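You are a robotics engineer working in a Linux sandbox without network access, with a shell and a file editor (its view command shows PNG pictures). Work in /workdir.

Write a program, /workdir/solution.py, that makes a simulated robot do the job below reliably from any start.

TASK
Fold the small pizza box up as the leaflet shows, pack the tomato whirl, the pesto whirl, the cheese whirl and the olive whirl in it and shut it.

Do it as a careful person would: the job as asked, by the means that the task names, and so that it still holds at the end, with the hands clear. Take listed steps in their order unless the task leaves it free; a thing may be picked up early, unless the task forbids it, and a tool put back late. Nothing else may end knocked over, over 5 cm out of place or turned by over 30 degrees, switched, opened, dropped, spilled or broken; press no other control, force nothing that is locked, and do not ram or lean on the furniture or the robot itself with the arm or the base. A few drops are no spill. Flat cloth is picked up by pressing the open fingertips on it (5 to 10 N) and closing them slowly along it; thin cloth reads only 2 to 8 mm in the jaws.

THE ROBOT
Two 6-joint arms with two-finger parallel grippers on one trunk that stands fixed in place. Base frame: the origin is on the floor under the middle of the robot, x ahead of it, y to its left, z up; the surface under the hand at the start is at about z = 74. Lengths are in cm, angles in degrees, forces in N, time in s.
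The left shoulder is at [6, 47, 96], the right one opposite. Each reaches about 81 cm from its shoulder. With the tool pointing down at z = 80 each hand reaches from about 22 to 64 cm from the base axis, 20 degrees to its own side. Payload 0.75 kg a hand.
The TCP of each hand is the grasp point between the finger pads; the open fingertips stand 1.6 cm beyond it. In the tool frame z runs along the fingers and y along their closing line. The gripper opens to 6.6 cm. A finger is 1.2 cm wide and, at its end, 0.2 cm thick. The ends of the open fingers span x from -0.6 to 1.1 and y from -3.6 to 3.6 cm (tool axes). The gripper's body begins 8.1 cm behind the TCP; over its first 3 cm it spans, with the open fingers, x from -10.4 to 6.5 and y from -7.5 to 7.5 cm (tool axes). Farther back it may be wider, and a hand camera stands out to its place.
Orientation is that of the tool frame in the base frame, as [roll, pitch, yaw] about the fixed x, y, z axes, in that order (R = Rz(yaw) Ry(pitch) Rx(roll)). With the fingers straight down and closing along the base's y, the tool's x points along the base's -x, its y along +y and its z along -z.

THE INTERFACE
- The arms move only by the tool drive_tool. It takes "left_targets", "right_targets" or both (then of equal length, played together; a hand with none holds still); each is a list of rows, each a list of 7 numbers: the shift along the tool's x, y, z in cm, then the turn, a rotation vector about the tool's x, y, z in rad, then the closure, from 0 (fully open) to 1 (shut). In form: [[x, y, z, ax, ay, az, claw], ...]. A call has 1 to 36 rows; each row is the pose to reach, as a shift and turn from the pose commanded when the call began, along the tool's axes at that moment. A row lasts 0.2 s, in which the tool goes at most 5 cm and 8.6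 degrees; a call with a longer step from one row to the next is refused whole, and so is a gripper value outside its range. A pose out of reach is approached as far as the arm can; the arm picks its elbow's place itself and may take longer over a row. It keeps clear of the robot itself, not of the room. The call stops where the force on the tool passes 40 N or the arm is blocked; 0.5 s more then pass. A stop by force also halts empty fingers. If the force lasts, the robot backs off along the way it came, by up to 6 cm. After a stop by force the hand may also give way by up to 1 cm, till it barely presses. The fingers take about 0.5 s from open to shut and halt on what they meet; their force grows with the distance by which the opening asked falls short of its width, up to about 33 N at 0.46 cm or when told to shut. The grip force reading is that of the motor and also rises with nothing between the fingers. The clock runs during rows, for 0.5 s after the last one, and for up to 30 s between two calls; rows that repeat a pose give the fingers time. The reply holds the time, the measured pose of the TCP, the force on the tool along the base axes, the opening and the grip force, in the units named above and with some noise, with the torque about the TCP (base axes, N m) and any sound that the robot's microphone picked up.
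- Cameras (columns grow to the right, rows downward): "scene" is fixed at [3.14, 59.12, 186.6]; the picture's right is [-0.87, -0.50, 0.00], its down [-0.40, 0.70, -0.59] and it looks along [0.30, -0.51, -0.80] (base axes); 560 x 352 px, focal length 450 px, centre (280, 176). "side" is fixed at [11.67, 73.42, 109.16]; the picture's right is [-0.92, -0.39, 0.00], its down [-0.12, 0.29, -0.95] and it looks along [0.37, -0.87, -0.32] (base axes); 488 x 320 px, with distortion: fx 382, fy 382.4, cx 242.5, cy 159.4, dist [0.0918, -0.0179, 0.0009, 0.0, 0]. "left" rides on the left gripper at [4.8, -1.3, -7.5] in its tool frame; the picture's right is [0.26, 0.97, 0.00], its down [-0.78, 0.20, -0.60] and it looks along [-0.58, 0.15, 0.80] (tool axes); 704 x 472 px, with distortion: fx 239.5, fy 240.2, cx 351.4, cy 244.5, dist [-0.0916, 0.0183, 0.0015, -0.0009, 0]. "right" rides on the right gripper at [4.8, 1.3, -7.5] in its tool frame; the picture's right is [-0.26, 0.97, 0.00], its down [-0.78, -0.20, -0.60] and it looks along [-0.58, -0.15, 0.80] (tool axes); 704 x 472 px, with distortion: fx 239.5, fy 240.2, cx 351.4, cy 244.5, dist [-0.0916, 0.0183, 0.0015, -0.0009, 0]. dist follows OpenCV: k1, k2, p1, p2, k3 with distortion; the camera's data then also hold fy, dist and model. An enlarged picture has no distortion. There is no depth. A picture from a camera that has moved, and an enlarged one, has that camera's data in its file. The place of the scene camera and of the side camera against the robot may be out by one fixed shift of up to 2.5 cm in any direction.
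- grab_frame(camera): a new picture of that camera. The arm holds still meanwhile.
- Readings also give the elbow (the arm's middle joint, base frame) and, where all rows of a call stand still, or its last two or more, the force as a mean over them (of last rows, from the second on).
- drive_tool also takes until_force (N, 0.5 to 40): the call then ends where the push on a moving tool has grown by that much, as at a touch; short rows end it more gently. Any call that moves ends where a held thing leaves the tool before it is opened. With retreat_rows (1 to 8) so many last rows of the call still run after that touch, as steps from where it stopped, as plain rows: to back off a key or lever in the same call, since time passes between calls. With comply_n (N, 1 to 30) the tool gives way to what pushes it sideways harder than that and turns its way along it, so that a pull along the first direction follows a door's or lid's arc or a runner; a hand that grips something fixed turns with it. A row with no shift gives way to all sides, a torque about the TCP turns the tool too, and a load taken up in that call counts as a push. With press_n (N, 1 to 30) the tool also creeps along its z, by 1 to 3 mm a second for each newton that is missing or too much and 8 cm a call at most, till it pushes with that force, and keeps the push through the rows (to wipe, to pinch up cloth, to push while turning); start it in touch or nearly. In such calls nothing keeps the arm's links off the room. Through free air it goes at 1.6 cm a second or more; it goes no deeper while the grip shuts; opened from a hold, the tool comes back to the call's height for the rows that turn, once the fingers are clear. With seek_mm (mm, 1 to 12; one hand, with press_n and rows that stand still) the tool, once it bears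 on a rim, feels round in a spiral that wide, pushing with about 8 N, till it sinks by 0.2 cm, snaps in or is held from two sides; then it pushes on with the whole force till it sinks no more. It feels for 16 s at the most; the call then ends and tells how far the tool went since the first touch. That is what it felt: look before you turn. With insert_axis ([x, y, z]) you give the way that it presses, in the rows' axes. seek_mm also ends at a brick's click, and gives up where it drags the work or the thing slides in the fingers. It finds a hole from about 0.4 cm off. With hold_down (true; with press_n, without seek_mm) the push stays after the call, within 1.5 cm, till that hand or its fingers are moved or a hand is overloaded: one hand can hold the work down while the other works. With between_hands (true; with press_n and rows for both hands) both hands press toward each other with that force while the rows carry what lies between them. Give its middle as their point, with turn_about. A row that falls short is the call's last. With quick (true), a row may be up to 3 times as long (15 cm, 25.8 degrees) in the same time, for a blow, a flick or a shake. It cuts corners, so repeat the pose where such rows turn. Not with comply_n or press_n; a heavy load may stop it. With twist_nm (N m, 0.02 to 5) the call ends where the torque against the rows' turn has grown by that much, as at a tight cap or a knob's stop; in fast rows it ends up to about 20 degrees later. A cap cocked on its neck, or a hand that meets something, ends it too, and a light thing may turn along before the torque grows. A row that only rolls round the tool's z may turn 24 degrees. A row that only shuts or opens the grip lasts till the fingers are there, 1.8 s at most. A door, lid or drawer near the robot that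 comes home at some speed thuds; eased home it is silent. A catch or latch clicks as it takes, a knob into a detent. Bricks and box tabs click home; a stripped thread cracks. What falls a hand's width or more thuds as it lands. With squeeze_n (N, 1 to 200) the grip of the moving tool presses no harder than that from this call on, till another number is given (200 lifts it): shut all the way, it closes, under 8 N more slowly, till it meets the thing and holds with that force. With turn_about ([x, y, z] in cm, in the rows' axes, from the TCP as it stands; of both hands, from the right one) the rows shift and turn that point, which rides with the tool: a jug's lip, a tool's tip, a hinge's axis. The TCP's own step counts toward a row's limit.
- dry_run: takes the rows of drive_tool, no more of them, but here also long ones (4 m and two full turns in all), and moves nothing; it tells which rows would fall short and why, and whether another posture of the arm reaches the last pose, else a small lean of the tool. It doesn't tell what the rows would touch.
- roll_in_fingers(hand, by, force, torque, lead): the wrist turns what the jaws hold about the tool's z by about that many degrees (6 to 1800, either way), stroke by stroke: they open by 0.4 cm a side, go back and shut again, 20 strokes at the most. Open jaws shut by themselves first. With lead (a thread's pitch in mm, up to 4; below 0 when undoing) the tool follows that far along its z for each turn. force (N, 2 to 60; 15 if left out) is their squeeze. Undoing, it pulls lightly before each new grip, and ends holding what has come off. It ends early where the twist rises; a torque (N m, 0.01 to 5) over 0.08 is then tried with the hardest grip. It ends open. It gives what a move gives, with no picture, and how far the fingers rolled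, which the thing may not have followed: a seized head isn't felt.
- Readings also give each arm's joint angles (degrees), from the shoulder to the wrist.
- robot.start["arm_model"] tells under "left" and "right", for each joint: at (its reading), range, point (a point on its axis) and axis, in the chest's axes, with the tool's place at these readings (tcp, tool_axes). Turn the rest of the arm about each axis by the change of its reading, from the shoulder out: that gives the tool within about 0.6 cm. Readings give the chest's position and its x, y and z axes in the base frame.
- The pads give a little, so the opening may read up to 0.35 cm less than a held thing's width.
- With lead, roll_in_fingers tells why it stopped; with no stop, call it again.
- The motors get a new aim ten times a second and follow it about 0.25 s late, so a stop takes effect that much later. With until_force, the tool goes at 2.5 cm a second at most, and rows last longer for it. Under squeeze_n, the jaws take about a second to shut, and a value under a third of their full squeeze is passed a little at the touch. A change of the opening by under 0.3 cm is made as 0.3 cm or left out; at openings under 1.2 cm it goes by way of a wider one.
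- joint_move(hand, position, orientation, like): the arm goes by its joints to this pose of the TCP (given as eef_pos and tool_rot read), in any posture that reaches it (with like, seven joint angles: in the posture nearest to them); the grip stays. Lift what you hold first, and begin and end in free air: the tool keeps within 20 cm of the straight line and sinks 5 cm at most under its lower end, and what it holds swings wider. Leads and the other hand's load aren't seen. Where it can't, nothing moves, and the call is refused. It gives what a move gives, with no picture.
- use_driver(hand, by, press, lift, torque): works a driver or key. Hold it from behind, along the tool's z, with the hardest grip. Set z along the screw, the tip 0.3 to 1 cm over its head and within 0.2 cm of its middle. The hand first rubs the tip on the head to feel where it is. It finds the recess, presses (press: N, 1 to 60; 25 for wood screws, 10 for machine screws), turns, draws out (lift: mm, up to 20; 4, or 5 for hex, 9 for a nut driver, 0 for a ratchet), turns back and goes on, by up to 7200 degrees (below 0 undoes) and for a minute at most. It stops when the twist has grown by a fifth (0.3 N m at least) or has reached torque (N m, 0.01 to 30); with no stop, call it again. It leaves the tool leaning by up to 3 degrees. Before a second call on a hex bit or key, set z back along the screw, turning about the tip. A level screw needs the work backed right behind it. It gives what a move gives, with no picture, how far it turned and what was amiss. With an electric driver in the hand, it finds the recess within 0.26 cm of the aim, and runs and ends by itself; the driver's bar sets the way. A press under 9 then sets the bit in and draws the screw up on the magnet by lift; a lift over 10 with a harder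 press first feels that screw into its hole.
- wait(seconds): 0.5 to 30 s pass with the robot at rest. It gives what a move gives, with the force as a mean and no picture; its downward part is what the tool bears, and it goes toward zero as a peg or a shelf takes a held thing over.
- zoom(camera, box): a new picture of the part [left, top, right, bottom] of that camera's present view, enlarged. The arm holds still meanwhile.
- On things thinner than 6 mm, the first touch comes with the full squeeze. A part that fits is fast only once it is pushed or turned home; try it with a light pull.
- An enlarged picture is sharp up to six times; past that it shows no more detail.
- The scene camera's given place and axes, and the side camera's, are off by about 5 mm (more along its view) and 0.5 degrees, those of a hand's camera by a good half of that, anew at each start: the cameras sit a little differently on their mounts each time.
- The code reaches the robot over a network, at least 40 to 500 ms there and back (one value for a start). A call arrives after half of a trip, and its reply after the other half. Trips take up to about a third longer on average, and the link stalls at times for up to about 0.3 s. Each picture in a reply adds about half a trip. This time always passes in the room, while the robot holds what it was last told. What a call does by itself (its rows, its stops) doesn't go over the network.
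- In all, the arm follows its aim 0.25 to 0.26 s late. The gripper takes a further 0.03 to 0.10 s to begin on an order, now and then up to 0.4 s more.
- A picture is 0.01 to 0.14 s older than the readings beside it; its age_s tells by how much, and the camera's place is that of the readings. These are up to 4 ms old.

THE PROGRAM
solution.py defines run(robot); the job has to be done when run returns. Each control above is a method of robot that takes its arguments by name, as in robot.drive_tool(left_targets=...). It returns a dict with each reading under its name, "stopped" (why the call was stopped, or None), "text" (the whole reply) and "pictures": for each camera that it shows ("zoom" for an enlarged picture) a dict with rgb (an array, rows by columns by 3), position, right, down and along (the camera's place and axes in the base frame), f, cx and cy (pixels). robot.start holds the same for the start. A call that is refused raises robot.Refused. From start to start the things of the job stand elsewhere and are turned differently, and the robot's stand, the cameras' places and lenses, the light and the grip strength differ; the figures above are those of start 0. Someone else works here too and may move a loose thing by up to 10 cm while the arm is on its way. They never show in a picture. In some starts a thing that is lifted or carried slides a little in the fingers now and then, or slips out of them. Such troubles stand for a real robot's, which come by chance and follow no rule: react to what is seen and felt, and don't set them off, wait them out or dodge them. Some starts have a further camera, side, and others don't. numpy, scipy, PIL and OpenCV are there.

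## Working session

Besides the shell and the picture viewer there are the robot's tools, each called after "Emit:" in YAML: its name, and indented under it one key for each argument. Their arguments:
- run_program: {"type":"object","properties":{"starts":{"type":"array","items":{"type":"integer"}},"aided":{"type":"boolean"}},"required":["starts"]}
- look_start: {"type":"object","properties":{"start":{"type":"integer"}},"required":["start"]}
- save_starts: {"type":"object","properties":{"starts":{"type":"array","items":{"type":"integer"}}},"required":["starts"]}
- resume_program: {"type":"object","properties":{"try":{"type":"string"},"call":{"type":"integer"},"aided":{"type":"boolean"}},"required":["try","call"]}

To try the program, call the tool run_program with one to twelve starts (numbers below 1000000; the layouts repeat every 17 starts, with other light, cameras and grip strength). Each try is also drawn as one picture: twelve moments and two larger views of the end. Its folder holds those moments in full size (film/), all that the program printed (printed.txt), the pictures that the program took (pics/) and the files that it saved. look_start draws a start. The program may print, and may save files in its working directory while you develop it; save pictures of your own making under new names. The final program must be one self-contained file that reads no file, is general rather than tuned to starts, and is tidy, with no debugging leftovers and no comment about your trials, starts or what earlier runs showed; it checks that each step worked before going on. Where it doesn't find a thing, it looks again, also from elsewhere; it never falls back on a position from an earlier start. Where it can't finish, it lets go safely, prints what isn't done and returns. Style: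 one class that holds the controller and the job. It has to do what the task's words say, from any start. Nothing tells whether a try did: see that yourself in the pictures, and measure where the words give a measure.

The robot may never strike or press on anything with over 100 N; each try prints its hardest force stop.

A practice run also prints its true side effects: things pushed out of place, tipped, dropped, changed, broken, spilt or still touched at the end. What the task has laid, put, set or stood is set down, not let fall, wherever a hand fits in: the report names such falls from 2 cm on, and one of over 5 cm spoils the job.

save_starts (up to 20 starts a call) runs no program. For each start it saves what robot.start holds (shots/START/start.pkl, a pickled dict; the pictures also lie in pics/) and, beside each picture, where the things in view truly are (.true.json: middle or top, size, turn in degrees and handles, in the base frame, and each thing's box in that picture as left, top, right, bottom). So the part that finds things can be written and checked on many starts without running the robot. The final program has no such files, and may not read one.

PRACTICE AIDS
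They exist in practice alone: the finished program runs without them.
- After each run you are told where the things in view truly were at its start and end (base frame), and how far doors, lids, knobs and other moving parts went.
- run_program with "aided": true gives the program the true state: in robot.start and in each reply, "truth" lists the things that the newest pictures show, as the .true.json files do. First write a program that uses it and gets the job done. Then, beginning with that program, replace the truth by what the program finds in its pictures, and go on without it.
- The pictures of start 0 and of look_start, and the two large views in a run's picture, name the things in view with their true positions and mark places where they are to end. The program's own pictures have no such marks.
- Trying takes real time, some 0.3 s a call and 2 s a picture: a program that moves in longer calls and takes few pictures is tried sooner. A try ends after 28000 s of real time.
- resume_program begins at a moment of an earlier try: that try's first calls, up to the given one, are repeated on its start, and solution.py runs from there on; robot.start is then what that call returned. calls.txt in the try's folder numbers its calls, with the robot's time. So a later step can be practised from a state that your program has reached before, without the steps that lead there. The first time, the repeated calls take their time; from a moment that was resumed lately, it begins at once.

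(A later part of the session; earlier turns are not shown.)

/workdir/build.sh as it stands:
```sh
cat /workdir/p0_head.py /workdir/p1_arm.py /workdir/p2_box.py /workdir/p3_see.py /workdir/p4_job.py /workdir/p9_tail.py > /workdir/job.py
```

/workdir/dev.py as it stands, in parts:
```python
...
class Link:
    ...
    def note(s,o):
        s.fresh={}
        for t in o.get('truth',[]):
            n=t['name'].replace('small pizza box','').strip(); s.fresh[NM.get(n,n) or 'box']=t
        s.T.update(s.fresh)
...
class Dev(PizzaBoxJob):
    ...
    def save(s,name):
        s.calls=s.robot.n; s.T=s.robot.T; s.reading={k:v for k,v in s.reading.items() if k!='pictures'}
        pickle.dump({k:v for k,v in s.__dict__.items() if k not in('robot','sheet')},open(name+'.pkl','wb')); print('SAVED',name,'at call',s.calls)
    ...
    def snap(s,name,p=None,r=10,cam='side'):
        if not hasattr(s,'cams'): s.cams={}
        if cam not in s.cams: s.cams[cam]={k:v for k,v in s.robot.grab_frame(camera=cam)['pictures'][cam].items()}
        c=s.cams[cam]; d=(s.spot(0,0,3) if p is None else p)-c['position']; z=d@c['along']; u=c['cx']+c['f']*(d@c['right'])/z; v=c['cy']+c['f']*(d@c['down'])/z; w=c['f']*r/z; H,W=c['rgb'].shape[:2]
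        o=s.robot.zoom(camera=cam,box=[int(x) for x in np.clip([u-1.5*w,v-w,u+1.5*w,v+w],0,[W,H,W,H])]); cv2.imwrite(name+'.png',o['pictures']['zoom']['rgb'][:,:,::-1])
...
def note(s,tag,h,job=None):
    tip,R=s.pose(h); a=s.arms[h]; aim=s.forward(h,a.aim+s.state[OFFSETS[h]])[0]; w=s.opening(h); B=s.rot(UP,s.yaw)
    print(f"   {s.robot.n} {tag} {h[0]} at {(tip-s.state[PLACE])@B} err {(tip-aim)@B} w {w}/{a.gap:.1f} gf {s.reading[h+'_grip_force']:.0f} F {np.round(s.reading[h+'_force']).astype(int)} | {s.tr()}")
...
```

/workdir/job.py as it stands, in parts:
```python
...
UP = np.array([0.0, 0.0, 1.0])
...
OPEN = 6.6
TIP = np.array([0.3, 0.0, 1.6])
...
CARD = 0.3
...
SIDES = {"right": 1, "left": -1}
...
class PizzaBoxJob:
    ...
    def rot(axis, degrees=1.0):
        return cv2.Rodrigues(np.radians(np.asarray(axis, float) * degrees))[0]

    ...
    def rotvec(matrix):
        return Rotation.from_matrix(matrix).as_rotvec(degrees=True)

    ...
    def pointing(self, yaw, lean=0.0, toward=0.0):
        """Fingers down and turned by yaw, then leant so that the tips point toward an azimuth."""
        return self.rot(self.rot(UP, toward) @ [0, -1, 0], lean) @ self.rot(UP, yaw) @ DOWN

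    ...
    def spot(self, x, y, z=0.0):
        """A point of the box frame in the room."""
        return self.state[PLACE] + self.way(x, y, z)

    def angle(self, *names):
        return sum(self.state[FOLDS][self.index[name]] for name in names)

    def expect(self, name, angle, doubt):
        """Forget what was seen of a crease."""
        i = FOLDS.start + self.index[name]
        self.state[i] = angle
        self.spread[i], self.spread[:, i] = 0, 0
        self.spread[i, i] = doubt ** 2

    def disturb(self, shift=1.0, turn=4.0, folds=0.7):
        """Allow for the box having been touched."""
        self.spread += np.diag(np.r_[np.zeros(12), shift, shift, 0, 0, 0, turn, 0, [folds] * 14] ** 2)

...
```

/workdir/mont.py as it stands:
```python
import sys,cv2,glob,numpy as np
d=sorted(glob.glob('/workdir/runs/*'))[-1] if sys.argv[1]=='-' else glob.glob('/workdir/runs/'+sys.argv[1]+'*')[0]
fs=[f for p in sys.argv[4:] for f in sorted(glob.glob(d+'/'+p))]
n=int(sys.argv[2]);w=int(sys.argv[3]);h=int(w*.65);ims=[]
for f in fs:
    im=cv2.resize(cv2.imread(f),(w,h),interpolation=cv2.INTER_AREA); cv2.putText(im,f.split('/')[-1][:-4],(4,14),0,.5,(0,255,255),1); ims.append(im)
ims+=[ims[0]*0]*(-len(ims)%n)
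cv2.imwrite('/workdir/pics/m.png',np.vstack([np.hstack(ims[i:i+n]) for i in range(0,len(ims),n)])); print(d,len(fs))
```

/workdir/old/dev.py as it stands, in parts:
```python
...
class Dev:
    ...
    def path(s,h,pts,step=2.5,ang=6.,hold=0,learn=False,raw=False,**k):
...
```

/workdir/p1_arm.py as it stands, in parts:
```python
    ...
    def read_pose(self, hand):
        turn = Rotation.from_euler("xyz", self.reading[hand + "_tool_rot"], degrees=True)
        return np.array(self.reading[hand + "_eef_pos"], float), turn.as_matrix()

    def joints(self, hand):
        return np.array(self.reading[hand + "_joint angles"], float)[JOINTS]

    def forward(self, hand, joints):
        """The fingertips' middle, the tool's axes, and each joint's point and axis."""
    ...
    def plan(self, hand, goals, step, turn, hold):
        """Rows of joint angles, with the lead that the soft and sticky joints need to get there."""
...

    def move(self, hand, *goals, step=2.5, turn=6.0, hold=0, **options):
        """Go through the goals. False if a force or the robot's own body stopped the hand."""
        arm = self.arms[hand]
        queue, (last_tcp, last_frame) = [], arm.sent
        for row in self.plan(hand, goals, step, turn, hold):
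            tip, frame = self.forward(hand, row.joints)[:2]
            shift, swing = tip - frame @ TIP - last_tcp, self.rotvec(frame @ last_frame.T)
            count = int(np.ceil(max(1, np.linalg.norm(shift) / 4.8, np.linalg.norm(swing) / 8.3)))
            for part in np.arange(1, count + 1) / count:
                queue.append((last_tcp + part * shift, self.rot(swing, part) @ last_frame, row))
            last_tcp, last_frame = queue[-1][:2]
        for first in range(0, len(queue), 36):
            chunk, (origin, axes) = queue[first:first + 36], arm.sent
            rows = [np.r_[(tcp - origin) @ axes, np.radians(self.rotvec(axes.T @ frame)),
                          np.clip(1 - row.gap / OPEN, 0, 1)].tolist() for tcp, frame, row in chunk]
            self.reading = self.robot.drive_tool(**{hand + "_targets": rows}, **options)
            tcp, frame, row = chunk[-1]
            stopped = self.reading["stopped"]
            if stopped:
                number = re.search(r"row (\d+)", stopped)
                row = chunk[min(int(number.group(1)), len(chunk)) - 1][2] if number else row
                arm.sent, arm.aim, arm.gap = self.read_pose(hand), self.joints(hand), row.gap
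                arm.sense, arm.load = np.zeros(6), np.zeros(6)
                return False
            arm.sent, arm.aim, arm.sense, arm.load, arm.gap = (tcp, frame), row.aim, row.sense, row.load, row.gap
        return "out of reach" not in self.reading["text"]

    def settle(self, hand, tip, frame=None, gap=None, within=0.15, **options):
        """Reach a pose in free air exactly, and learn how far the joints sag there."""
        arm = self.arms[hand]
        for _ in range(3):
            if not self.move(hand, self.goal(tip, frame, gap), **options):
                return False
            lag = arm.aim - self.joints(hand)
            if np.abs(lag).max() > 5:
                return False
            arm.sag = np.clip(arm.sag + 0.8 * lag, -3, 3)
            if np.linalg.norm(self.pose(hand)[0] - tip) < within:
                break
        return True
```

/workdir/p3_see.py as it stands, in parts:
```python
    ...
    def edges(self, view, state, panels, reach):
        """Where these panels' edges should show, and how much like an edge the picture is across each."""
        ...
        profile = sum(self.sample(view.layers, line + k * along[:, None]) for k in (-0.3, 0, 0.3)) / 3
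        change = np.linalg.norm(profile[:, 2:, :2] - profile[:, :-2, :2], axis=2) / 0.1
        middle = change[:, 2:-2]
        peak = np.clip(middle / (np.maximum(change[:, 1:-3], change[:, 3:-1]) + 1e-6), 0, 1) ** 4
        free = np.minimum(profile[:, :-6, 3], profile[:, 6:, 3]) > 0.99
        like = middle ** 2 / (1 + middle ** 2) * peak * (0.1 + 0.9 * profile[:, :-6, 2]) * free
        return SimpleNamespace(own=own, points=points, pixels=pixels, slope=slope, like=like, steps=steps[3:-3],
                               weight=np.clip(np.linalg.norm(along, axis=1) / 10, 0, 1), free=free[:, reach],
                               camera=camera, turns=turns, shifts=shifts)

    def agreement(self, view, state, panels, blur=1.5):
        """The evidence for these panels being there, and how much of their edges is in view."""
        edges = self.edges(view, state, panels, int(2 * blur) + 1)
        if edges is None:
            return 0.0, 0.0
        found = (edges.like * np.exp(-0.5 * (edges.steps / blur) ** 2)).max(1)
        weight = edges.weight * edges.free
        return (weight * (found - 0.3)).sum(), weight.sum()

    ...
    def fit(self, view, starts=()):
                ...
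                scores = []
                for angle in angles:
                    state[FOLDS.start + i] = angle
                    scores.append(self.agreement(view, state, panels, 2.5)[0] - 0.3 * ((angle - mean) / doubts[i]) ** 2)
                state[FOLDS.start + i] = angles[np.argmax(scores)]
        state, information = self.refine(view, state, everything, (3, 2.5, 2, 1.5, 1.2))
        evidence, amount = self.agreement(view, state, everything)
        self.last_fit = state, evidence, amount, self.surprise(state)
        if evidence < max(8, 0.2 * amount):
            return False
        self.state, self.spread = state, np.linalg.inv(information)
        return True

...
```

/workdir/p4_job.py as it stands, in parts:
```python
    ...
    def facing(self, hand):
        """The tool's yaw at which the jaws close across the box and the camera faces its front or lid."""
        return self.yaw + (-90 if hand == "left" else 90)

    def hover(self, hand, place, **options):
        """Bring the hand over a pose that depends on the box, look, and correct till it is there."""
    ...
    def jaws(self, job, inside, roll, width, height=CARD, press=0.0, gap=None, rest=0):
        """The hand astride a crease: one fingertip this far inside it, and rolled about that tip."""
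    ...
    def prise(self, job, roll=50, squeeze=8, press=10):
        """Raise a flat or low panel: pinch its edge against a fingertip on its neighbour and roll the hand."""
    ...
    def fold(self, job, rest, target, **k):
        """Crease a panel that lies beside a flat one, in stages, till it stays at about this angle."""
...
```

Emit:
run_program:
  starts: [7]
  aided: true

```text
start 7: the program ran to its end; ended at 153 s after 87 calls; force stops 2, the hardest at 40 N; side effects: none; picture: runs/025_start7/film.png
truly, at the start (base frame, cm): small pizza box middle [41.1, 7.8, 74.1], turned -177.0 degrees; tomato whirl middle [35.7, -35.6, 75.5], turned -81.0 degrees; small pizza box inside top [41.1, 7.7, 74.3], turned -177.0 degrees; pesto whirl middle [37.1, -44.1, 75.5], turned -11.0 degrees; cheese whirl middle [44.2, -34.2, 75.5], turned 59.0 degrees; olive whirl middle [45.6, -42.7, 75.5], turned 129.0 degrees; small pizza box right back ear middle [31.0, -3.9, 74.1], turned to 0.0 degrees (shut 90.0, open 0.0); small pizza box right side middle [30.4, 7.3, 74.1], turned to -0.0 degrees (shut 90.0, open 0.0); small pizza box back wall middle [41.7, -3.4, 74.1], turned to -0.0 degrees (shut 90.0, open 0.0); small pizza box right lid wing middle [32.6, -14.9, 74.1], turned to 0.0 degrees (shut 90.0, open 0.0); small pizza box lid middle [42.2, -14.1, 74.1], turned to 0.0 degrees (shut 90.0, open 0.0); small pizza box right front ear middle [29.8, 18.5, 74.1], turned to -0.0 degrees (shut 90.0, open 0.0); small pizza box left back ear middle [52.4, -2.8, 74.1], turned to 0.0 degrees (shut 90.0, open 0.0); small pizza box front wall middle [40.5, 19.0, 74.1], turned to -0.0 degrees (shut 90.0, open 0.0); small pizza box left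 side middle [51.8, 8.4, 74.1], turned to -0.0 degrees (shut 90.0, open 0.0); small baking tray middle [40.7, -39.2, 74.5], turned -81.0 degrees
truly, at the end (base frame, cm): small pizza box middle [41.8, 15.4, 74.1], turned -178.0 degrees; tomato whirl middle [35.7, -35.6, 75.5], turned -81.0 degrees; small pizza box inside top [41.8, 15.2, 74.3], turned -178.0 degrees; pesto whirl middle [37.1, -44.1, 75.5], turned -11.0 degrees; cheese whirl middle [44.2, -34.2, 75.5], turned 59.0 degrees; olive whirl middle [45.6, -42.7, 75.5], turned 129.0 degrees; small pizza box left side middle [52.1, 15.8, 75.4], turned to 29.4 degrees (shut 90.0, open 0.0); small pizza box left front ear middle [51.7, 27.0, 75.4], turned to 0.2 degrees (shut 90.0, open 0.0); small pizza box front wall middle [41.3, 26.6, 74.2], turned to 0.3 degrees (shut 90.0, open 0.0); small pizza box left back ear middle [52.5, 4.6, 75.4], turned to 0.5 degrees (shut 90.0, open 0.0); small pizza box wall top middle [41.2, 29.5, 74.2], turned to -0.1 degrees (shut 90.0, open 0.0); small pizza box back wall middle [42.2, 4.2, 74.1], turned to 0.0 degrees (shut 90.0, open 0.0); small pizza box inner wall middle [41.1, 32.3, 74.2], turned to -0.0 degrees (shut 90.0, open 0.0); small pizza box right side middle [33.1, 15.1, 76.7], turned to 78.9 degrees (shut 90.0, open 0.0); small pizza box right front ear middle [32.7, 26.3, 76.7], turned to 0.0 degrees (shut 90.0, open 0.0); small pizza box right back ear middle [33.5, 3.9, 76.7], turned to 0.2 degrees (shut 90.0, open 0.0)
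truly, parts that move: small pizza box right back ear turns from 90 (shut) to 0 (open) degrees: 0 at the start, -9.9 to 0.2 on the way, 0.2 at the end; small pizza box right side turns from 90 (shut) to 0 (open) degrees: -0 at the start, -0 to 140.7 on the way, 78.9 at the end; small pizza box back wall turns from 90 (shut) to 0 (open) degrees: -0 at the start, -0 to 0.1 on the way, 0 at the end; small pizza box right lid wing turns from 90 (shut) to 0 (open) degrees: 0 at the start, 0 to 0.1 on the way, 0.1 at the end; small pizza box lid turns from 90 (shut) to 0 (open) degrees: 0 at the start, 0 to 0 on the way, 0 at the end; small pizza box right front ear turns from 90 (shut) to 0 (open) degrees: -0 at the start, -9.9 to -0 on the way, 0 at the end; small pizza box left back ear turns from 90 (shut) to 0 (open) degrees: 0 at the start, 0 to 0.6 on the way, 0.5 at the end; small pizza box front wall turns from 90 (shut) to 0 (open) degrees: -0 at the start, -0 to 0.3 on the way, 0.3 at the end
```

```bash
cd /workdir; ./lg | tail -n +9
```

```text
 23 look l ok 54/88 s0 box 39.1,15.8,181 err(-0.3,-0.4,-1) 
SAVED drag at call 23
 25 look l ok 38/63 s0 box 39.0,15.8,181 err(-0.4,-0.4,-1) 
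   29 touch l at [10.64 -2.33  0.47] err [ 0.21 -0.33  0.07] w 6.6/6.6 gf 0 F [-7  9 22] | 39.4,16.2,182  
   30 down l at [10.12 -2.06  0.21] err [ 0.28 -0.06  0.08] w 6.6/6.6 gf 0 F [-14  14  26] | 39.4,16.2,182  
   31 shut l at [ 9.93 -2.04  0.2 ] err [ 0.09 -0.04  0.07] w 6.31/0.0 gf 6 F [-12  10  26] | 39.5,16.2,182  
   32 roll l at [ 9.74 -2.09  1.16] err [ 0.16 -0.09  0.07] w 6.18/0.0 gf 7 F [-17  11  26] | 39.5,16.2,182  rs=22
   33 roll l at [ 9.22 -2.12  1.97] err [ 0.1  -0.12  0.05] w 5.91/0.0 gf 6 F [-20  12  29] | 39.5,16.2,182  rs=43
   !! 34 ['stopped in row 6 (left hand): the force on the tool passed its limit at 40 N (the readings are from after the ']
   34 roll l at [ 8.47 -2.1   2.57] err [0. 0. 0.] w 5.58/0.0 gf 7 F [12 -7  3] | 39.6,16.2,182  rs=64
 38 look l ok 29/96 s2 box 39.9,15.6,182 err(-0.5,-0.4,-0) rs=30/30
   42 down l at [ 9.71 -1.93  0.36] err [-0.05  0.07  0.06] w 6.6/6.6 gf 0 F [10 -9 23] | 40.4,16.0,182  rs=30
   43 shut l at [ 9.43 -1.94  0.32] err [-0.08  0.06  0.02] w 5.88/0.0 gf 6 F [ 3 -1 22] | 40.3,16.0,183  rs=30
   44 roll l at [ 9.09 -1.99  1.15] err [-0.07  0.01  0.04] w 5.44/0.0 gf 6 F [-4  7 20] | 40.3,16.0,183  rs=53
   45 roll l at [ 8.6  -1.99  1.73] err [-0.02  0.01  0.  ] w 4.68/0.0 gf 6 F [-9  8 25] | 40.3,16.0,183  rs=76
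   46 roll l at [ 7.85 -2.06  1.49] err [-0.09 -0.06 -0.58] w 2.41/0.0 gf 1 F [-1  2 16] | 40.3,16.0,182  rs=114
 49 look l ok 34/88 s2 box 40.5,15.4,182 err(-0.4,-0.4,-1) rs=56/57
   53 down l at [ 8.55 -1.95  0.37] err [0.11 0.05 0.07] w 6.6/6.6 gf 0 F [ 4 -7 18] | 40.9,15.8,183  rs=57
   54 bend l at [ 8.13 -2.03  0.64] err [ 0.42 -0.03  0.11] w 5.21/5.2 gf 0 F [-10   9  19] | 40.6,15.9,183  rs=64
   55 bend l at [ 7.59 -2.1   1.27] err [ 0.34 -0.1   0.11] w 4.44/4.6 gf 0 F [-10  11  18] | 40.6,15.8,183  rs=89
   56 bend l at [ 6.87 -2.07  1.66] err [ 0.28 -0.07  0.19] w 3.61/3.7 gf 0 F [-7  7 18] | 40.6,15.8,183  rs=110
   57 bend l at [ 6.72 -2.07  1.15] err [ 0.75 -0.07  0.15] w 2.04/2.2 gf 0 F [-17  11  22] | 40.7,15.8,182  rs=124
   !! 58 ['stopped in row 3 (left hand): the force on the tool passed its limit at 40 N (the readings are from after the ']
 60 look l ok 39/89 s0 box 41.0,15.2,181 err(-0.4,-0.4,-1) rs=65/67
   62 down l at [ 7.53 -2.01  0.35] err [-0.15 -0.01  0.05] w 6.59/6.6 gf 0 F [ 3 -2 22] | 41.5,15.6,182  rs=67
   63 bend l at [ 6.98 -2.06  1.02] err [-0.14 -0.06  0.07] w 5.56/5.6 gf 0 F [-9 11 20] | 41.4,15.6,182  rs=78
   64 bend l at [ 6.28 -2.09  1.66] err [-0.16 -0.09  0.13] w 4.67/4.8 gf 0 F [-13  11  20] | 41.4,15.6,182  rs=102
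   65 bend l at [ 5.68 -2.08  1.49] err [ 0.03 -0.08  0.13] w 3.1/3.3 gf 0 F [-16  11  22] | 41.4,15.5,182  rs=123
   !! 66 ['stopped in row 5 (left hand): the held thing left the tool; the commanded pose is now the measured one']
   66 bend l at [ 5.67 -2.04  1.31] err [0. 0. 0.] w 2.16/2.1 gf 2 F [-9  5  5] | 41.4,15.5,182  rs=133
 69 look l ok 44/91 s0 box 41.5,15.1,181 err(-0.4,-0.3,-1) rs=74/75
   71 down l at [ 6.82 -1.9   0.36] err [-0.16  0.11  0.06] w 6.56/6.6 gf 0 F [ 8 -8 22] | 42.0,15.4,182  rs=75
   72 bend l at [ 6.34 -1.95  0.99] err [-0.11  0.05  0.1 ] w 5.55/5.7 gf 0 F [-9  8 16] | 41.9,15.4,182  rs=86
   73 bend l at [ 5.79 -1.99  1.63] err [-0.05  0.01  0.2 ] w 4.93/4.9 gf 0 F [-12   8  17] | 41.9,15.4,182  rs=105
   74 bend l at [ 5.08 -2.06  1.63] err [ 0.   -0.06  0.16] w 3.5/3.6 gf 0 F [-15  10  16] | 41.9,15.4,182  rs=127
   !! 75 ['stopped in row 5 (left hand): the held thing left the tool; the commanded pose is now the measured one']
   75 bend l at [ 5.07 -2.02  1.4 ] err [0. 0. 0.] w 2.36/2.5 gf 4 F [12 -8  2] | 41.9,15.4,182  rbe=-10 rs=141 rfe=-10
 78 look l ok 45/89 s0 box 41.9,15.0,181 err(-0.4,-0.4,-0) rs=77/79
SAVED sright at call 78
 80 look l ok 40/116 s0 box 41.9,15.0,181 err(-0.4,-0.4,0) 
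   83 touch l at [-10.52  -2.19   0.42] err [-0.09 -0.19  0.03] w 6.44/6.6 gf 0 F [-2  2 17] | 42.3,15.4,181  rs=79
   84 down l at [-10.43  -2.14   0.19] err [-0.58 -0.14  0.06] w 6.54/6.6 gf 0 F [ 22 -10  26] | 42.3,15.4,181  rs=79
   85 shut l at [-10.19  -2.07   0.19] err [-0.34 -0.07  0.06] w 6.12/0.0 gf 7 F [13 -5 27] | 42.3,15.4,181  rs=79
   86 roll l at [-9.85 -2.17  1.17] err [-0.36 -0.17  0.1 ] w 5.99/0.0 gf 6 F [18 -9 11] | 42.1,15.4,182  rs=79 ls=21
   87 roll l at [-9.34 -2.14  2.03] err [-0.28 -0.14  0.14] w 5.58/0.0 gf 5 F [12 -8  8] | 42.0,15.4,182  rs=79 ls=42
Traceback (most recent call last):
  File "/workdir/dev.py", line 58, in run
    try: f(robot)
  File "solution.py", line 11, in run
    d.fold(job,76,148,hold=20*(k<0))
  File "/workdir/job.py", line 697, in fold
    reached = self.prise(job)[0]
  File "/workdir/job.py", line 662, in prise
    self.move(hand, *goals[k:k + 2], turn=3)
  File "/workdir/job.py", line 193, in move
    for row in self.plan(hand, goals, step, turn, hold):
  File "/workdir/job.py", line 175, in plan
    raise Stuck(f"the {hand} hand can't reach {np.round(at, 1)}")
job.Stuck: the left hand can't reach [50.8 17.2 75.9]
```

```bash
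cd /workdir
python3 - <<'E'
s=open('p1_arm.py').read()
a=s.index('        for first in range(0, len(queue), 36):'); b=s.index('    def settle(')
s=s[:a]+'''        while queue:
            chunk, (origin, axes) = queue[:36], arm.sent
            rows = [np.r_[(tcp - origin) @ axes, np.radians(self.rotvec(axes.T @ frame)),
                          np.clip(1 - row.gap / OPEN, 0, 1)].tolist() for tcp, frame, row in chunk]
            self.reading = self.robot.drive_tool(**{hand + "_targets": rows}, **options)
            stopped = self.reading["stopped"]
            number = re.search(r"row (\\d+)", stopped or "")
            done = min(int(number.group(1)), len(chunk)) if number else len(chunk)
            (tcp, frame, row), queue = chunk[done - 1], queue[done:]
            arm.sent, arm.aim, arm.sense, arm.load, arm.gap = (tcp, frame), row.aim, row.sense, row.load, row.gap
            if stopped:
                arm.sent = self.read_pose(hand)
                if carrying or "left the tool" not in stopped:
                    arm.aim, arm.sense, arm.load = self.joints(hand), np.zeros(6), np.zeros(6)
                    return False
                queue = self.steps(hand, [row] + [entry[2] for entry in queue])
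        return "out of reach" not in self.reading["text"]

'''+s[b:]
a=s.index('    def move('); b=s.index('        while queue:')
s=s[:a]+'''    def steps(self, hand, rows):
        """The tool poses to command for these rows, none too far from the one before."""
        queue, (last_tcp, last_frame) = [], self.arms[hand].sent
        for row in rows:
            tip, frame = self.forward(hand, row.joints)[:2]
            shift, swing = tip - frame @ TIP - last_tcp, self.rotvec(frame @ last_frame.T)
            count = int(np.ceil(max(1, np.linalg.norm(shift) / 4.8, np.linalg.norm(swing) / 8.3)))
            for part in np.arange(1, count + 1) / count:
                queue.append((last_tcp + part * shift, self.rot(swing, part) @ last_frame, row))
            last_tcp, last_frame = queue[-1][:2]
        return queue

    def move(self, hand, *goals, step=2.5, turn=6.0, hold=0, carrying=False, **options):
        """Go through the goals. False if the hand was stopped on the way or lost what it was carrying."""
        arm = self.arms[hand]
        queue = self.steps(hand, self.plan(hand, goals, step, turn, hold))
'''+s[b:]
open('p1_arm.py','w').write(s)
s=open('p4_job.py').read()
s=s.replace('''return self.yaw + (-90 if hand == "left" else 90)''','''return self.yaw + (90 if hand == "left" else -90)''')
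s+='''
    def pin(self, hand, at, yaw, lean=0, toward=0, press=8):
        """Hold the blank down with the open fingertips."""
        def frame():
            return self.pointing(self.yaw + yaw, lean, self.yaw + toward)
        self.hover(hand, lambda: self.goal(self.spot(*at, 10), frame(), OPEN))
        self.settle(hand, self.spot(*at, 1.5), frame())
        self.move(hand, self.goal(self.spot(*at, CARD), push=-UP, rest=2), self.goal(push=-press * UP), step=0.5)
        self.note('pin', hand)

    def sweep(self, hand, side, end, angle, radius=4.0, height=3.0):
        """The hand with one finger on an ear that stands at this angle and the other outside its side wall."""
        sign, lean = SIDES[side], np.radians(self.angle(side + " side"))
        crease = np.array([8.15 + 4.6 / np.tan(lean), 8.33])
        sin, cos = np.sin(np.radians(angle)), np.cos(np.radians(angle))
        clear = 0.6 * abs(cos) + 1.2 * abs(sin) + CARD / 2
        x, y = crease + radius * np.array([-sin, cos]) + clear * np.array([cos, sin]) + [0.6, 0]
        gap = np.clip(crease[0] + np.interp(angle, [110, 135], [1.2, 0.3]) - x, 0, OPEN)
        return self.goal(self.spot(sign * (x + gap / 2), end * y, height), self.pointing(self.facing(hand)), gap)

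    def fold_ear(self, hand, side, end, target=146):
        name = f"{side} {'back' if end > 0 else 'front'} ear"
        self.hover(hand, lambda: self.goal(self.sweep(hand, side, end, 60, height=10).tip, self.pointing(self.facing(hand)), OPEN))
        first = self.angle(name) - 25
        self.move(hand, self.sweep(hand, side, end, first, height=8))
        goal = self.sweep(hand, side, end, first)
        self.settle(hand, goal.tip)
        goals = [self.sweep(hand, side, end, angle) for angle in np.linspace(first, target, 18)]
        for k in range(0, 18, 3):
            self.move(hand, *goals[k:k + 3], step=0.8, hold=1)
            self.note('ear', hand)
        self.move(hand, *[self.sweep(hand, side, end, angle) for angle in np.linspace(target, 60, 6)],
                  self.sweep(hand, side, end, 60, height=10), step=1.5)
        self.expect(name, 0.6 * (target - 12), 20)
        self.disturb(0.3, 1, 3)
'''
open('p4_job.py','w').write(s)
E
sh build.sh
cat > solution.py <<'E'
import sys
sys.path.insert(0,'/workdir')
from dev import *
@guard
def run(robot):
    d=Dev(robot,'025_start7/sright.pkl')
    d.move('left',d.goal(d.spot(0,0,12),d.pointing(0)),turn=8)
    job=SimpleNamespace(hand='left',panel='left side',at=(-8.15,-2),outer=1,width=5.1)
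    d.fold(job,76,148,hold=20)
    d.save('sides')
    d.pin('right',(0,22),180)
    d.save('pin')
    for side in SIDES:
        d.fold_ear('left',side,-1)
    d.hover('left',lambda:d.goal(d.spot(0,-10,12),d.pointing(d.facing('left')),OPEN))
    d.save('ears'); d.snap('ears',r=14)
E
```

```text
(no output)
```

Emit:
resume_program:
  try: "025_start7"
  call: 78
  aided: true

```text
start 7: the program ran to its end; ended at 181 s after 23 calls; force stops 2, the hardest at 40 N; side effects: none; picture: runs/026_start7/film.png
truly, at the start (base frame, cm): small pizza box middle [41.1, 7.8, 74.1], turned -177.0 degrees; tomato whirl middle [35.7, -35.6, 75.5], turned -81.0 degrees; small pizza box inside top [41.1, 7.7, 74.3], turned -177.0 degrees; pesto whirl middle [37.1, -44.1, 75.5], turned -11.0 degrees; cheese whirl middle [44.2, -34.2, 75.5], turned 59.0 degrees; olive whirl middle [45.6, -42.7, 75.5], turned 129.0 degrees; small pizza box right back ear middle [31.0, -3.9, 74.1], turned to 0.0 degrees (shut 90.0, open 0.0); small pizza box right side middle [30.4, 7.3, 74.1], turned to -0.0 degrees (shut 90.0, open 0.0); small pizza box back wall middle [41.7, -3.4, 74.1], turned to -0.0 degrees (shut 90.0, open 0.0); small pizza box right lid wing middle [32.6, -14.9, 74.1], turned to 0.0 degrees (shut 90.0, open 0.0); small pizza box lid middle [42.2, -14.1, 74.1], turned to 0.0 degrees (shut 90.0, open 0.0); small pizza box right front ear middle [29.8, 18.5, 74.1], turned to -0.0 degrees (shut 90.0, open 0.0); small pizza box left back ear middle [52.4, -2.8, 74.1], turned to 0.0 degrees (shut 90.0, open 0.0); small pizza box front wall middle [40.5, 19.0, 74.1], turned to -0.0 degrees (shut 90.0, open 0.0); small pizza box left side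 middle [51.8, 8.4, 74.1], turned to -0.0 degrees (shut 90.0, open 0.0); small baking tray middle [40.7, -39.2, 74.5], turned -81.0 degrees
truly, at the end (base frame, cm): small pizza box middle [40.6, 15.4, 74.1], turned -178.0 degrees; tomato whirl middle [35.7, -35.6, 75.5], turned -81.0 degrees; small pizza box inside top [40.6, 15.2, 74.3], turned -178.0 degrees; pesto whirl middle [37.1, -44.1, 75.5], turned -11.0 degrees; cheese whirl middle [44.2, -34.2, 75.5], turned 59.0 degrees; olive whirl middle [45.6, -42.7, 75.5], turned 129.0 degrees; small pizza box left side middle [50.9, 15.8, 75.5], turned to 31.2 degrees (shut 90.0, open 0.0); small pizza box left front ear middle [50.4, 27.1, 75.5], turned to 0.2 degrees (shut 90.0, open 0.0); small pizza box left back ear middle [51.3, 4.7, 75.5], turned to 0.5 degrees (shut 90.0, open 0.0); small pizza box front wall middle [40.1, 26.6, 74.2], turned to 0.1 degrees (shut 90.0, open 0.0); small pizza box wall top middle [39.9, 29.5, 74.2], turned to -0.1 degrees (shut 90.0, open 0.0); small pizza box back wall middle [41.0, 4.2, 74.2], turned to 0.0 degrees (shut 90.0, open 0.0); small pizza box right side middle [31.9, 15.0, 76.7], turned to 78.5 degrees (shut 90.0, open 0.0); small pizza box inner wall middle [39.8, 32.3, 74.2], turned to -0.0 degrees (shut 90.0, open 0.0); small pizza box right front ear middle [31.4, 26.3, 76.7], turned to 0.0 degrees (shut 90.0, open 0.0); small pizza box right back ear middle [32.4, 3.9, 76.6], turned to 0.2 degrees (shut 90.0, open 0.0)
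truly, parts that move: small pizza box right back ear turns from 90 (shut) to 0 (open) degrees: 0 at the start, -9.9 to 0.2 on the way, 0.2 at the end; small pizza box right side turns from 90 (shut) to 0 (open) degrees: -0 at the start, -0 to 140.7 on the way, 78.5 at the end; small pizza box back wall turns from 90 (shut) to 0 (open) degrees: -0 at the start, -0 to 0.1 on the way, 0 at the end; small pizza box right lid wing turns from 90 (shut) to 0 (open) degrees: 0 at the start, 0 to 0.1 on the way, 0.1 at the end; small pizza box lid turns from 90 (shut) to 0 (open) degrees: 0 at the start, 0 to 0 on the way, 0 at the end; small pizza box right front ear turns from 90 (shut) to 0 (open) degrees: -0 at the start, -9.9 to -0 on the way, 0 at the end; small pizza box left back ear turns from 90 (shut) to 0 (open) degrees: 0 at the start, 0 to 0.6 on the way, 0.5 at the end; small pizza box front wall turns from 90 (shut) to 0 (open) degrees: -0 at the start, -0 to 0.4 on the way, 0.1 at the end
```

```bash
cd /workdir; ./lg
```

```text
/workdir/runs/026_start7/
 81 look l ok 37/107 s1 box 41.8,15.1,181 err(-0.5,-0.3,0) 
   84 touch l at [-10.39  -2.11   0.6 ] err [ 0.03 -0.11  0.2 ] w 6.44/6.6 gf 0 F [ 1 -1 18] | 42.3,15.4,181  rs=79
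   85 down l at [-10.32  -2.06   0.3 ] err [-0.48 -0.06  0.17] w 6.5/6.6 gf 0 F [ 17 -10  27] | 42.3,15.4,181  rs=79
   86 shut l at [-10.15  -2.1    0.3 ] err [-0.31 -0.1   0.17] w 6.19/0.0 gf 6 F [-5  5 26] | 42.3,15.4,181  rs=79
   87 roll l at [-9.98 -2.14  1.29] err [-0.46 -0.14  0.22] w 6.06/0.0 gf 6 F [18 -9 12] | 42.2,15.4,181  rs=79 ls=22
   88 roll l at [-9.47 -2.18  2.13] err [-0.38 -0.18  0.22] w 5.71/0.0 gf 6 F [13 -5  9] | 42.1,15.4,182  rs=79 ls=43
   89 roll l at [-7.74 -2.12  1.14] err [ 0.65 -0.12 -1.36] w 1.33/0.0 gf 0 F [-1 -3 16] | 41.9,15.4,182  rs=79 ls=17
 92 look l ok 37/106 s0 box 41.2,15.1,182 err(-0.5,-0.3,-0) ls=16/17~4
   94 down l at [-10.26  -2.04   0.47] err [-0.01 -0.04  0.17] w 6.6/6.6 gf 0 F [ 13 -10  30] | 41.7,15.4,182  rs=79 ls=17
   95 shut l at [-10.01  -2.06   0.53] err [-0.01 -0.06  0.23] w 6.07/0.0 gf 7 F [ 14 -10  14] | 41.7,15.4,182  rs=79 ls=18
   96 roll l at [-9.71 -2.05  1.25] err [ 0.1  -0.05  0.1 ] w 5.84/0.0 gf 6 F [11 -8 13] | 41.7,15.4,182  rs=79 ls=38
   97 roll l at [-9.28 -2.22  1.82] err [ 0.06 -0.22 -0.05] w 4.82/0.0 gf 5 F [10 -3 10] | 41.0,15.4,182  rs=78 ls=52
   98 roll l at [-8.77 -2.22  2.34] err [-0.09 -0.22 -0.02] w 4.59/0.0 gf 7 F [ 7 -2 23] | 40.6,15.4,182  rs=78 ls=65
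 101 look l FAIL 26/140 s1 box 40.1,15.1,182 err(-0.5,-0.3,0) ls=29/31~15
 101 look l FAIL -11/132 s3 box 40.5,3.2,182 err(-0.1,-12.2,-0) ls=27/31~15
Traceback (most recent call last):
  File "/workdir/dev.py", line 58, in run
    try: f(robot)
  File "solution.py", line 9, in run
    d.fold(job,76,148,hold=20)
  File "/workdir/job.py", line 699, in fold
    self.hover(job.hand, lambda: self.jaws(job, 1.5, 0, OPEN, 7))
  File "/workdir/job.py", line 601, in hover
    raise Stuck("the box isn't to be seen")
job.Stuck: the box isn't to be seen
```

```bash
cd /workdir; ls runs/026_start7 runs/026_start7/pics | head -40; python3 - <<'E'
import cv2,numpy as np
d='/workdir/runs/026_start7/'
a=cv2.imread(d+'v092.jpg'); import glob
b=cv2.imread(sorted(glob.glob(d+'pics/*left.png'))[-1])
cv2.imwrite('/workdir/pics/m.png',np.hstack([a,b]))
E
```

```text
runs/026_start7:
calls.txt
film
film.png
log.txt
pics
printed.txt
solution.py
v081.jpg
v081.pk
v092.jpg
v092.pk
v101.jpg
v101.pk

runs/026_start7/pics:
100_left.json
100_left.png
104_left.json
104_left.png
117_left.json
117_left.png
128_left.json
128_left.png
```

View /workdir/pics/m.png

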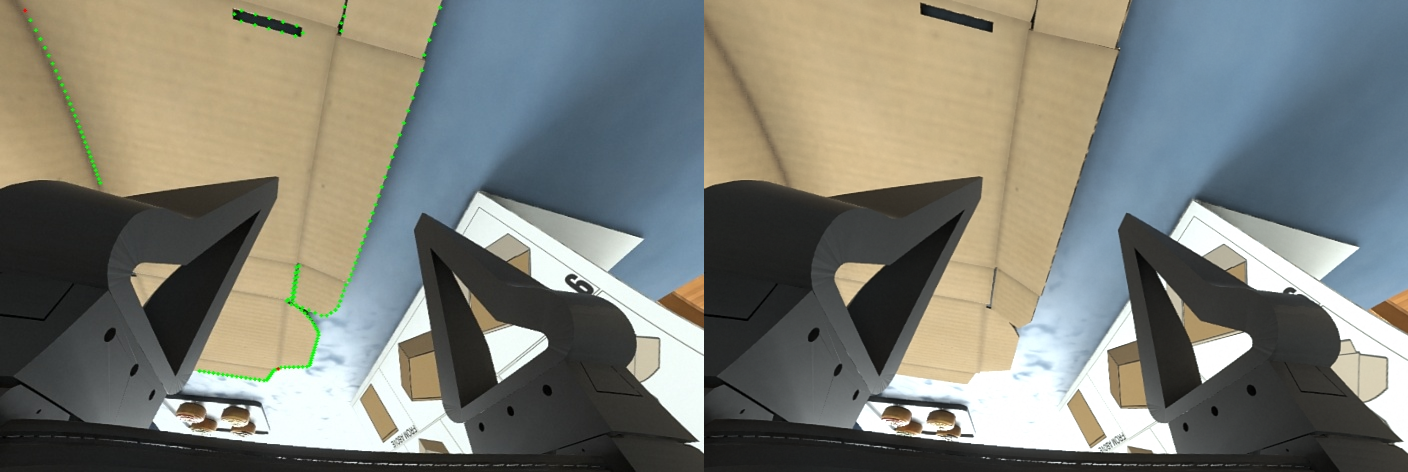

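```bash
cd /workdir; python3 - <<'E'
s=open('p3_see.py').read()
s=s.replace("weight = edges.weight * edges.free\n","weight = edges.weight * edges.free * np.where(edges.crease, 0.3, 1)\n")
s=s.replace("camera=camera, turns=turns, shifts=shifts)","crease=rim.fold[i] >= 0, camera=camera, turns=turns, shifts=shifts)")
s=s.replace("max(8, 0.2 * amount)","max(8, 0.15 * amount)")
open('p3_see.py','w').write(s)
s=open('p4_job.py').read()
s=s.replace("reached = self.prise(job)[0]","reached = self.prise(job, 38 if angle < 12 else 50)[0]")
s=s.replace("self.jaws(job, 1.5, 0, OPEN, 7))\n            angle","self.jaws(job, 1.5, 0, OPEN, 9))\n            angle")
open('p4_job.py','w').write(s)
E
sh build.sh
```

```text
(no output)
```

Emit:
resume_program:
  try: "025_start7"
  call: 78
  aided: true

```text
start 7: the program ran to its end; ended at 300 s after 85 calls; force stops 0; side effects: wj box lid is still touched; picture: runs/027_start7/film.png
truly, at the start (base frame, cm): small pizza box middle [41.1, 7.8, 74.1], turned -177.0 degrees; tomato whirl middle [35.7, -35.6, 75.5], turned -81.0 degrees; small pizza box inside top [41.1, 7.7, 74.3], turned -177.0 degrees; pesto whirl middle [37.1, -44.1, 75.5], turned -11.0 degrees; cheese whirl middle [44.2, -34.2, 75.5], turned 59.0 degrees; olive whirl middle [45.6, -42.7, 75.5], turned 129.0 degrees; small pizza box right back ear middle [31.0, -3.9, 74.1], turned to 0.0 degrees (shut 90.0, open 0.0); small pizza box right side middle [30.4, 7.3, 74.1], turned to -0.0 degrees (shut 90.0, open 0.0); small pizza box back wall middle [41.7, -3.4, 74.1], turned to -0.0 degrees (shut 90.0, open 0.0); small pizza box right lid wing middle [32.6, -14.9, 74.1], turned to 0.0 degrees (shut 90.0, open 0.0); small pizza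 box lid middle [42.2, -14.1, 74.1], turned to 0.0 degrees (shut 90.0, open 0.0); small pizza box right front ear middle [29.8, 18.5, 74.1], turned to -0.0 degrees (shut 90.0, open 0.0); small pizza box left back ear middle [52.4, -2.8, 74.1], turned to 0.0 degrees (shut 90.0, open 0.0); small pizza box front wall middle [40.5, 19.0, 74.1], turned to -0.0 degrees (shut 90.0, open 0.0); small pizza box left side middle [51.8, 8.4, 74.1], turned to -0.0 degrees (shut 90.0, open 0.0); small baking tray middle [40.7, -39.2, 74.5], turned -81.0 degrees
truly, at the end (base frame, cm): small pizza box middle [36.8, 15.3, 74.2], turned -175.0 degrees; tomato whirl middle [35.7, -35.6, 75.5], turned -81.0 degrees; small pizza box inside top [36.8, 15.2, 74.3], turned -175.0 degrees; pesto whirl middle [37.1, -44.1, 75.5], turned -11.0 degrees; cheese whirl middle [44.2, -34.2, 75.5], turned 59.0 degrees; olive whirl middle [45.6, -42.7, 75.5], turned 129.0 degrees; small pizza box lid middle [38.5, -6.5, 74.1], turned to 0.1 degrees (shut 90.0, open 0.0); small pizza box left front ear middle [44.5, 27.2, 76.7], turned to -1.1 degrees (shut 90.0, open 0.0); small pizza box right lid wing middle [28.9, -7.6, 74.2], turned to 0.2 degrees (shut 90.0, open 0.0); small pizza box left lid wing middle [48.2, -6.1, 74.2], turned to 0.2 degrees (shut 90.0, open 0.0); small pizza box lid flap middle [39.3, -16.7, 74.1], turned to 0.1 degrees (shut 90.0, open 0.0); small pizza box back wall middle [37.7, 4.1, 74.2], turned to -0.2 degrees (shut 90.0, open 0.0); small pizza box right back ear middle [29.0, 3.5, 76.7], turned to -1.2 degrees (shut 90.0, open 0.0); small pizza box front wall middle [35.9, 26.5, 74.2], turned to 0.0 degrees (shut 90.0, open 0.0); small pizza box left back ear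 middle [46.3, 4.9, 76.7], turned to -1.1 degrees (shut 90.0, open 0.0); small pizza box wall top middle [35.7, 29.4, 74.2], turned to 0.9 degrees (shut 90.0, open 0.0)
truly, parts that move: small pizza box right back ear turns from 90 (shut) to 0 (open) degrees: 0 at the start, -1.3 to 0.2 on the way, -1.2 at the end; small pizza box right side turns from 90 (shut) to 0 (open) degrees: -0 at the start, -0 to 131.9 on the way, 79 at the end; small pizza box back wall turns from 90 (shut) to 0 (open) degrees: -0 at the start, -0.2 to 0.9 on the way, -0.2 at the end; small pizza box right lid wing turns from 90 (shut) to 0 (open) degrees: 0 at the start, 0 to 0.2 on the way, 0.2 at the end; small pizza box lid turns from 90 (shut) to 0 (open) degrees: 0 at the start, 0 to 0.2 on the way, 0.1 at the end; small pizza box right front ear turns from 90 (shut) to 0 (open) degrees: -0 at the start, -0 to 11.7 on the way, 1 at the end; small pizza box left back ear turns from 90 (shut) to 0 (open) degrees: 0 at the start, -2.4 to 0.5 on the way, -1.1 at the end; small pizza box front wall turns from 90 (shut) to 0 (open) degrees: -0 at the start, -3.4 to 0.3 on the way, 0 at the end
```

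```bash
cd /workdir; ./lg
```

```text
/workdir/runs/027_start7/
 81 look l ok 40/92 s1 box 41.9,15.1,181 err(-0.4,-0.3,0) 
   84 touch l at [-10.56  -2.03   0.51] err [-0.13 -0.03  0.11] w 6.46/6.6 gf 0 F [ 15 -10  17] | 42.3,15.4,181  rs=79
   85 down l at [-10.33  -2.08   0.23] err [-0.49 -0.08  0.1 ] w 6.54/6.6 gf 0 F [ 21 -12  24] | 42.3,15.4,181  rs=79
   86 shut l at [-10.14  -2.02   0.23] err [-0.29 -0.02  0.11] w 6.17/0.0 gf 7 F [-5  5 25] | 42.3,15.4,181  rs=79
   87 roll l at [-9.92 -2.12  0.95] err [-0.35 -0.12  0.08] w 6.09/0.0 gf 6 F [ 19 -11  11] | 42.2,15.4,182  rs=79 ls=17
   88 roll l at [-9.51 -2.17  1.66] err [-0.2  -0.17  0.12] w 5.9/0.0 gf 6 F [ 14 -10  10] | 42.0,15.4,182  rs=79 ls=33
   89 roll l at [-8.62 -2.22  1.85] err [ 0.25 -0.22 -0.26] w 4.54/0.0 gf 0 F [ 6 -3  7] | 41.5,15.4,182  rs=79 ls=19
 92 look l ok 31/87 s3 box 40.7,15.1,182 err(-0.4,-0.3,0) ls=20/19
   96 down l at [-10.13  -2.06   0.38] err [ 0.02 -0.06  0.08] w 6.6/6.6 gf 0 F [11 -8 31] | 41.1,15.4,182  rs=79 ls=19
   97 shut l at [-9.89 -2.09  0.48] err [ 0.01 -0.09  0.18] w 6.03/0.0 gf 7 F [ 8 -8 15] | 41.1,15.4,182  rs=79 ls=19
   98 roll l at [-9.63 -2.13  1.28] err [ 0.05 -0.13  0.13] w 5.77/0.0 gf 6 F [11 -9 13] | 41.1,15.4,182  rs=79 ls=41
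   99 roll l at [-9.19 -2.15  1.98] err [ 0.01 -0.15  0.13] w 5.18/0.0 gf 6 F [13 -9  7] | 41.0,15.4,182  rs=79 ls=60
   100 roll l at [-8.7  -2.36  2.29] err [-0.16 -0.36 -0.02] w 4.51/0.0 gf 6 F [ 9 -5 20] | 40.2,15.5,183  rs=78 ls=68
 103 look l ok 27/97 s2 box 39.4,15.2,183 err(-0.5,-0.3,-0) ls=31/32
   107 down l at [-9.59 -2.05  0.38] err [ 0.15 -0.05  0.08] w 6.6/6.6 gf 1 F [ 0 -2 26] | 39.9,15.5,183  rs=78 ls=32
   108 shut l at [-9.44 -2.09  0.47] err [ 0.04 -0.09  0.17] w 6.09/0.0 gf 6 F [10 -8 14] | 40.0,15.5,183  rs=78 ls=32
   109 roll l at [-9.28 -2.12  1.24] err [-0.07 -0.12  0.11] w 5.0/0.0 gf 4 F [ 8 -6  9] | 39.7,15.5,183  rs=78 ls=53
   110 roll l at [-8.94 -2.29  1.64] err [-0.32 -0.29 -0.09] w 4.15/0.0 gf 6 F [13 -9  4] | 38.9,15.4,184  rs=78 ls=62
   111 roll l at [-8.43 -2.25  2.17] err [-0.54 -0.25  0.13] w 4.08/0.0 gf 6 F [ 6 -3 19] | 38.8,15.4,184  rs=78 ls=79
 114 look l ok 24/96 s2 box 38.2,15.0,184 err(-0.5,-0.4,-0) ls=36/38
 116 look l ok 30/101 s0 box 38.1,15.0,184 err(-0.6,-0.4,-0) 
   119 down l at [-9.42 -2.06  0.47] err [ 0.08 -0.06  0.17] w 6.6/6.6 gf 0 F [-3  2 26] | 38.7,15.4,184  rs=78 ls=38
   120 shut l at [-9.03 -2.08  0.43] err [ 0.22 -0.08  0.13] w 5.81/0.0 gf 5 F [ 1 -2 13] | 38.7,15.4,184  rs=78 ls=41
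   121 roll l at [-8.46 -2.16  1.13] err [ 0.37 -0.16  0.04] w 4.75/0.0 gf 5 F [ 6 -7 13] | 38.7,15.4,184  rs=78 ls=71
   122 roll l at [-7.67 -2.28  1.3 ] err [ 0.57 -0.28 -0.34] w 2.59/0.0 gf 5 F [ 2 -4  7] | 37.1,15.1,186  rs=78 ls=88
   123 roll l at [-7.01 -2.27  0.92] err [ 0.52 -0.27 -0.96] w 1.08/0.0 gf 5 F [ 6 -9 15] | 37.2,15.2,185  rs=78 ls=122
 126 look l ok 29/87 s5 box 36.4,14.9,185 err(-0.4,-0.4,-0) ls=60/63
 128 look l ok 23/92 s0 box 36.4,14.9,185 err(-0.4,-0.4,-0) 
   132 down l at [-8.11 -1.95  0.47] err [-0.05  0.05  0.17] w 6.57/6.6 gf 0 F [-4  2 15] | 36.8,15.3,185  rs=78 ls=63
   133 bend l at [-7.57 -2.02  0.96] err [-0.17 -0.02  0.17] w 5.36/5.4 gf 0 F [ 12 -11   3] | 36.9,15.3,185  rs=78 ls=74
   134 bend l at [-6.92 -2.17  1.57] err [-0.16 -0.17  0.15] w 4.52/4.6 gf 0 F [ 11 -11   1] | 36.8,15.3,185  rs=78 ls=98
   135 bend l at [-6.21 -2.07  1.56] err [-0.26 -0.07  0.26] w 3.0/3.1 gf 0 F [ 3  1 16] | 36.8,15.3,185  rs=78 ls=120
   136 bend l at [-6.01 -2.23  1.19] err [-0.53 -0.23  0.28] w 1.9/1.9 gf 3 F [ 8 -7 12] | 36.6,15.2,185  rs=78 ls=134
 140 look l ok 31/93 s1 box 35.6,14.8,186 err(-0.5,-0.5,-0) ls=78/81
SAVED sides at call 140
 144 look r ok 18/47 s5 box 35.6,15.0,186 err(-0.5,-0.3,-0) 
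   148 pin r at [-0.   22.05  0.58] err [-0.    0.04  0.28] w 6.6/6.6 gf 0 F [ -8 -10  22] | 36.1,15.3,186  ls=81
SAVED pin at call 148
 150 look l ok 25/144 s1 box 35.7,15.1,186 err(-0.4,-0.2,-0) 
   155 ear l at [ 10.59 -11.84   3.06] err [-0.43  0.41  0.06] w 0.0/0.0 gf 17 F [-6  5  1] | 36.1,15.3,186  rs=78
   156 ear l at [  9.34 -11.81   3.2 ] err [-0.49  0.66  0.2 ] w 1.19/1.2 gf 0 F [-8  6  3] | 36.1,15.3,186  rs=92 rfe=6
   157 ear l at [  8.52 -11.56   3.09] err [-0.39  0.25  0.09] w 3.06/3.1 gf 0 F [-10  11   5] | 36.1,15.3,186 1 rs=111 rfe=12 fr=-3
   158 ear l at [ 8.   -9.69  3.14] err [-0.2   0.33  0.14] w 4.39/4.5 gf 0 F [-10  11   5] | 36.6,15.3,185 1 rs=128 rfe=5 fr=-3
   159 ear l at [ 7.71 -7.39  3.26] err [-0.2   0.54  0.26] w 4.8/4.6 gf 0 F [-9 11  4] | 36.6,15.3,185  rs=132
   160 ear l at [ 7.85 -5.28  3.22] err [-0.18  0.47  0.22] w 2.99/3.0 gf 0 F [-9 11  5] | 36.6,15.3,185  rs=119
 163 look l FAIL 7/127 s6 box 36.1,15.2,184 err(-0.7,-0.1,-1) rfe=66~20
 163 look l FAIL 8/127 s1 box 36.3,15.1,184 err(-0.5,-0.2,-1) rfe=65~20
Traceback (most recent call last):
  File "/workdir/dev.py", line 58, in run
    try: f(robot)
  File "solution.py", line 14, in run
    d.fold_ear('left',side,-1)
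  File "/workdir/job.py", line 733, in fold_ear
    self.hover(hand, lambda: self.goal(self.sweep(hand, side, end, 60, height=10).tip, self.pointing(self.facing(hand)), OPEN))
  File "/workdir/job.py", line 601, in hover
    raise Stuck("the box isn't to be seen")
job.Stuck: the box isn't to be seen
```

```bash
cd /workdir; python3 mont.py - 2 704 'v150.jpg' 'v144.jpg' 'v126.jpg' 'v163.jpg'
```

```text
/workdir/runs/027_start7 4
```

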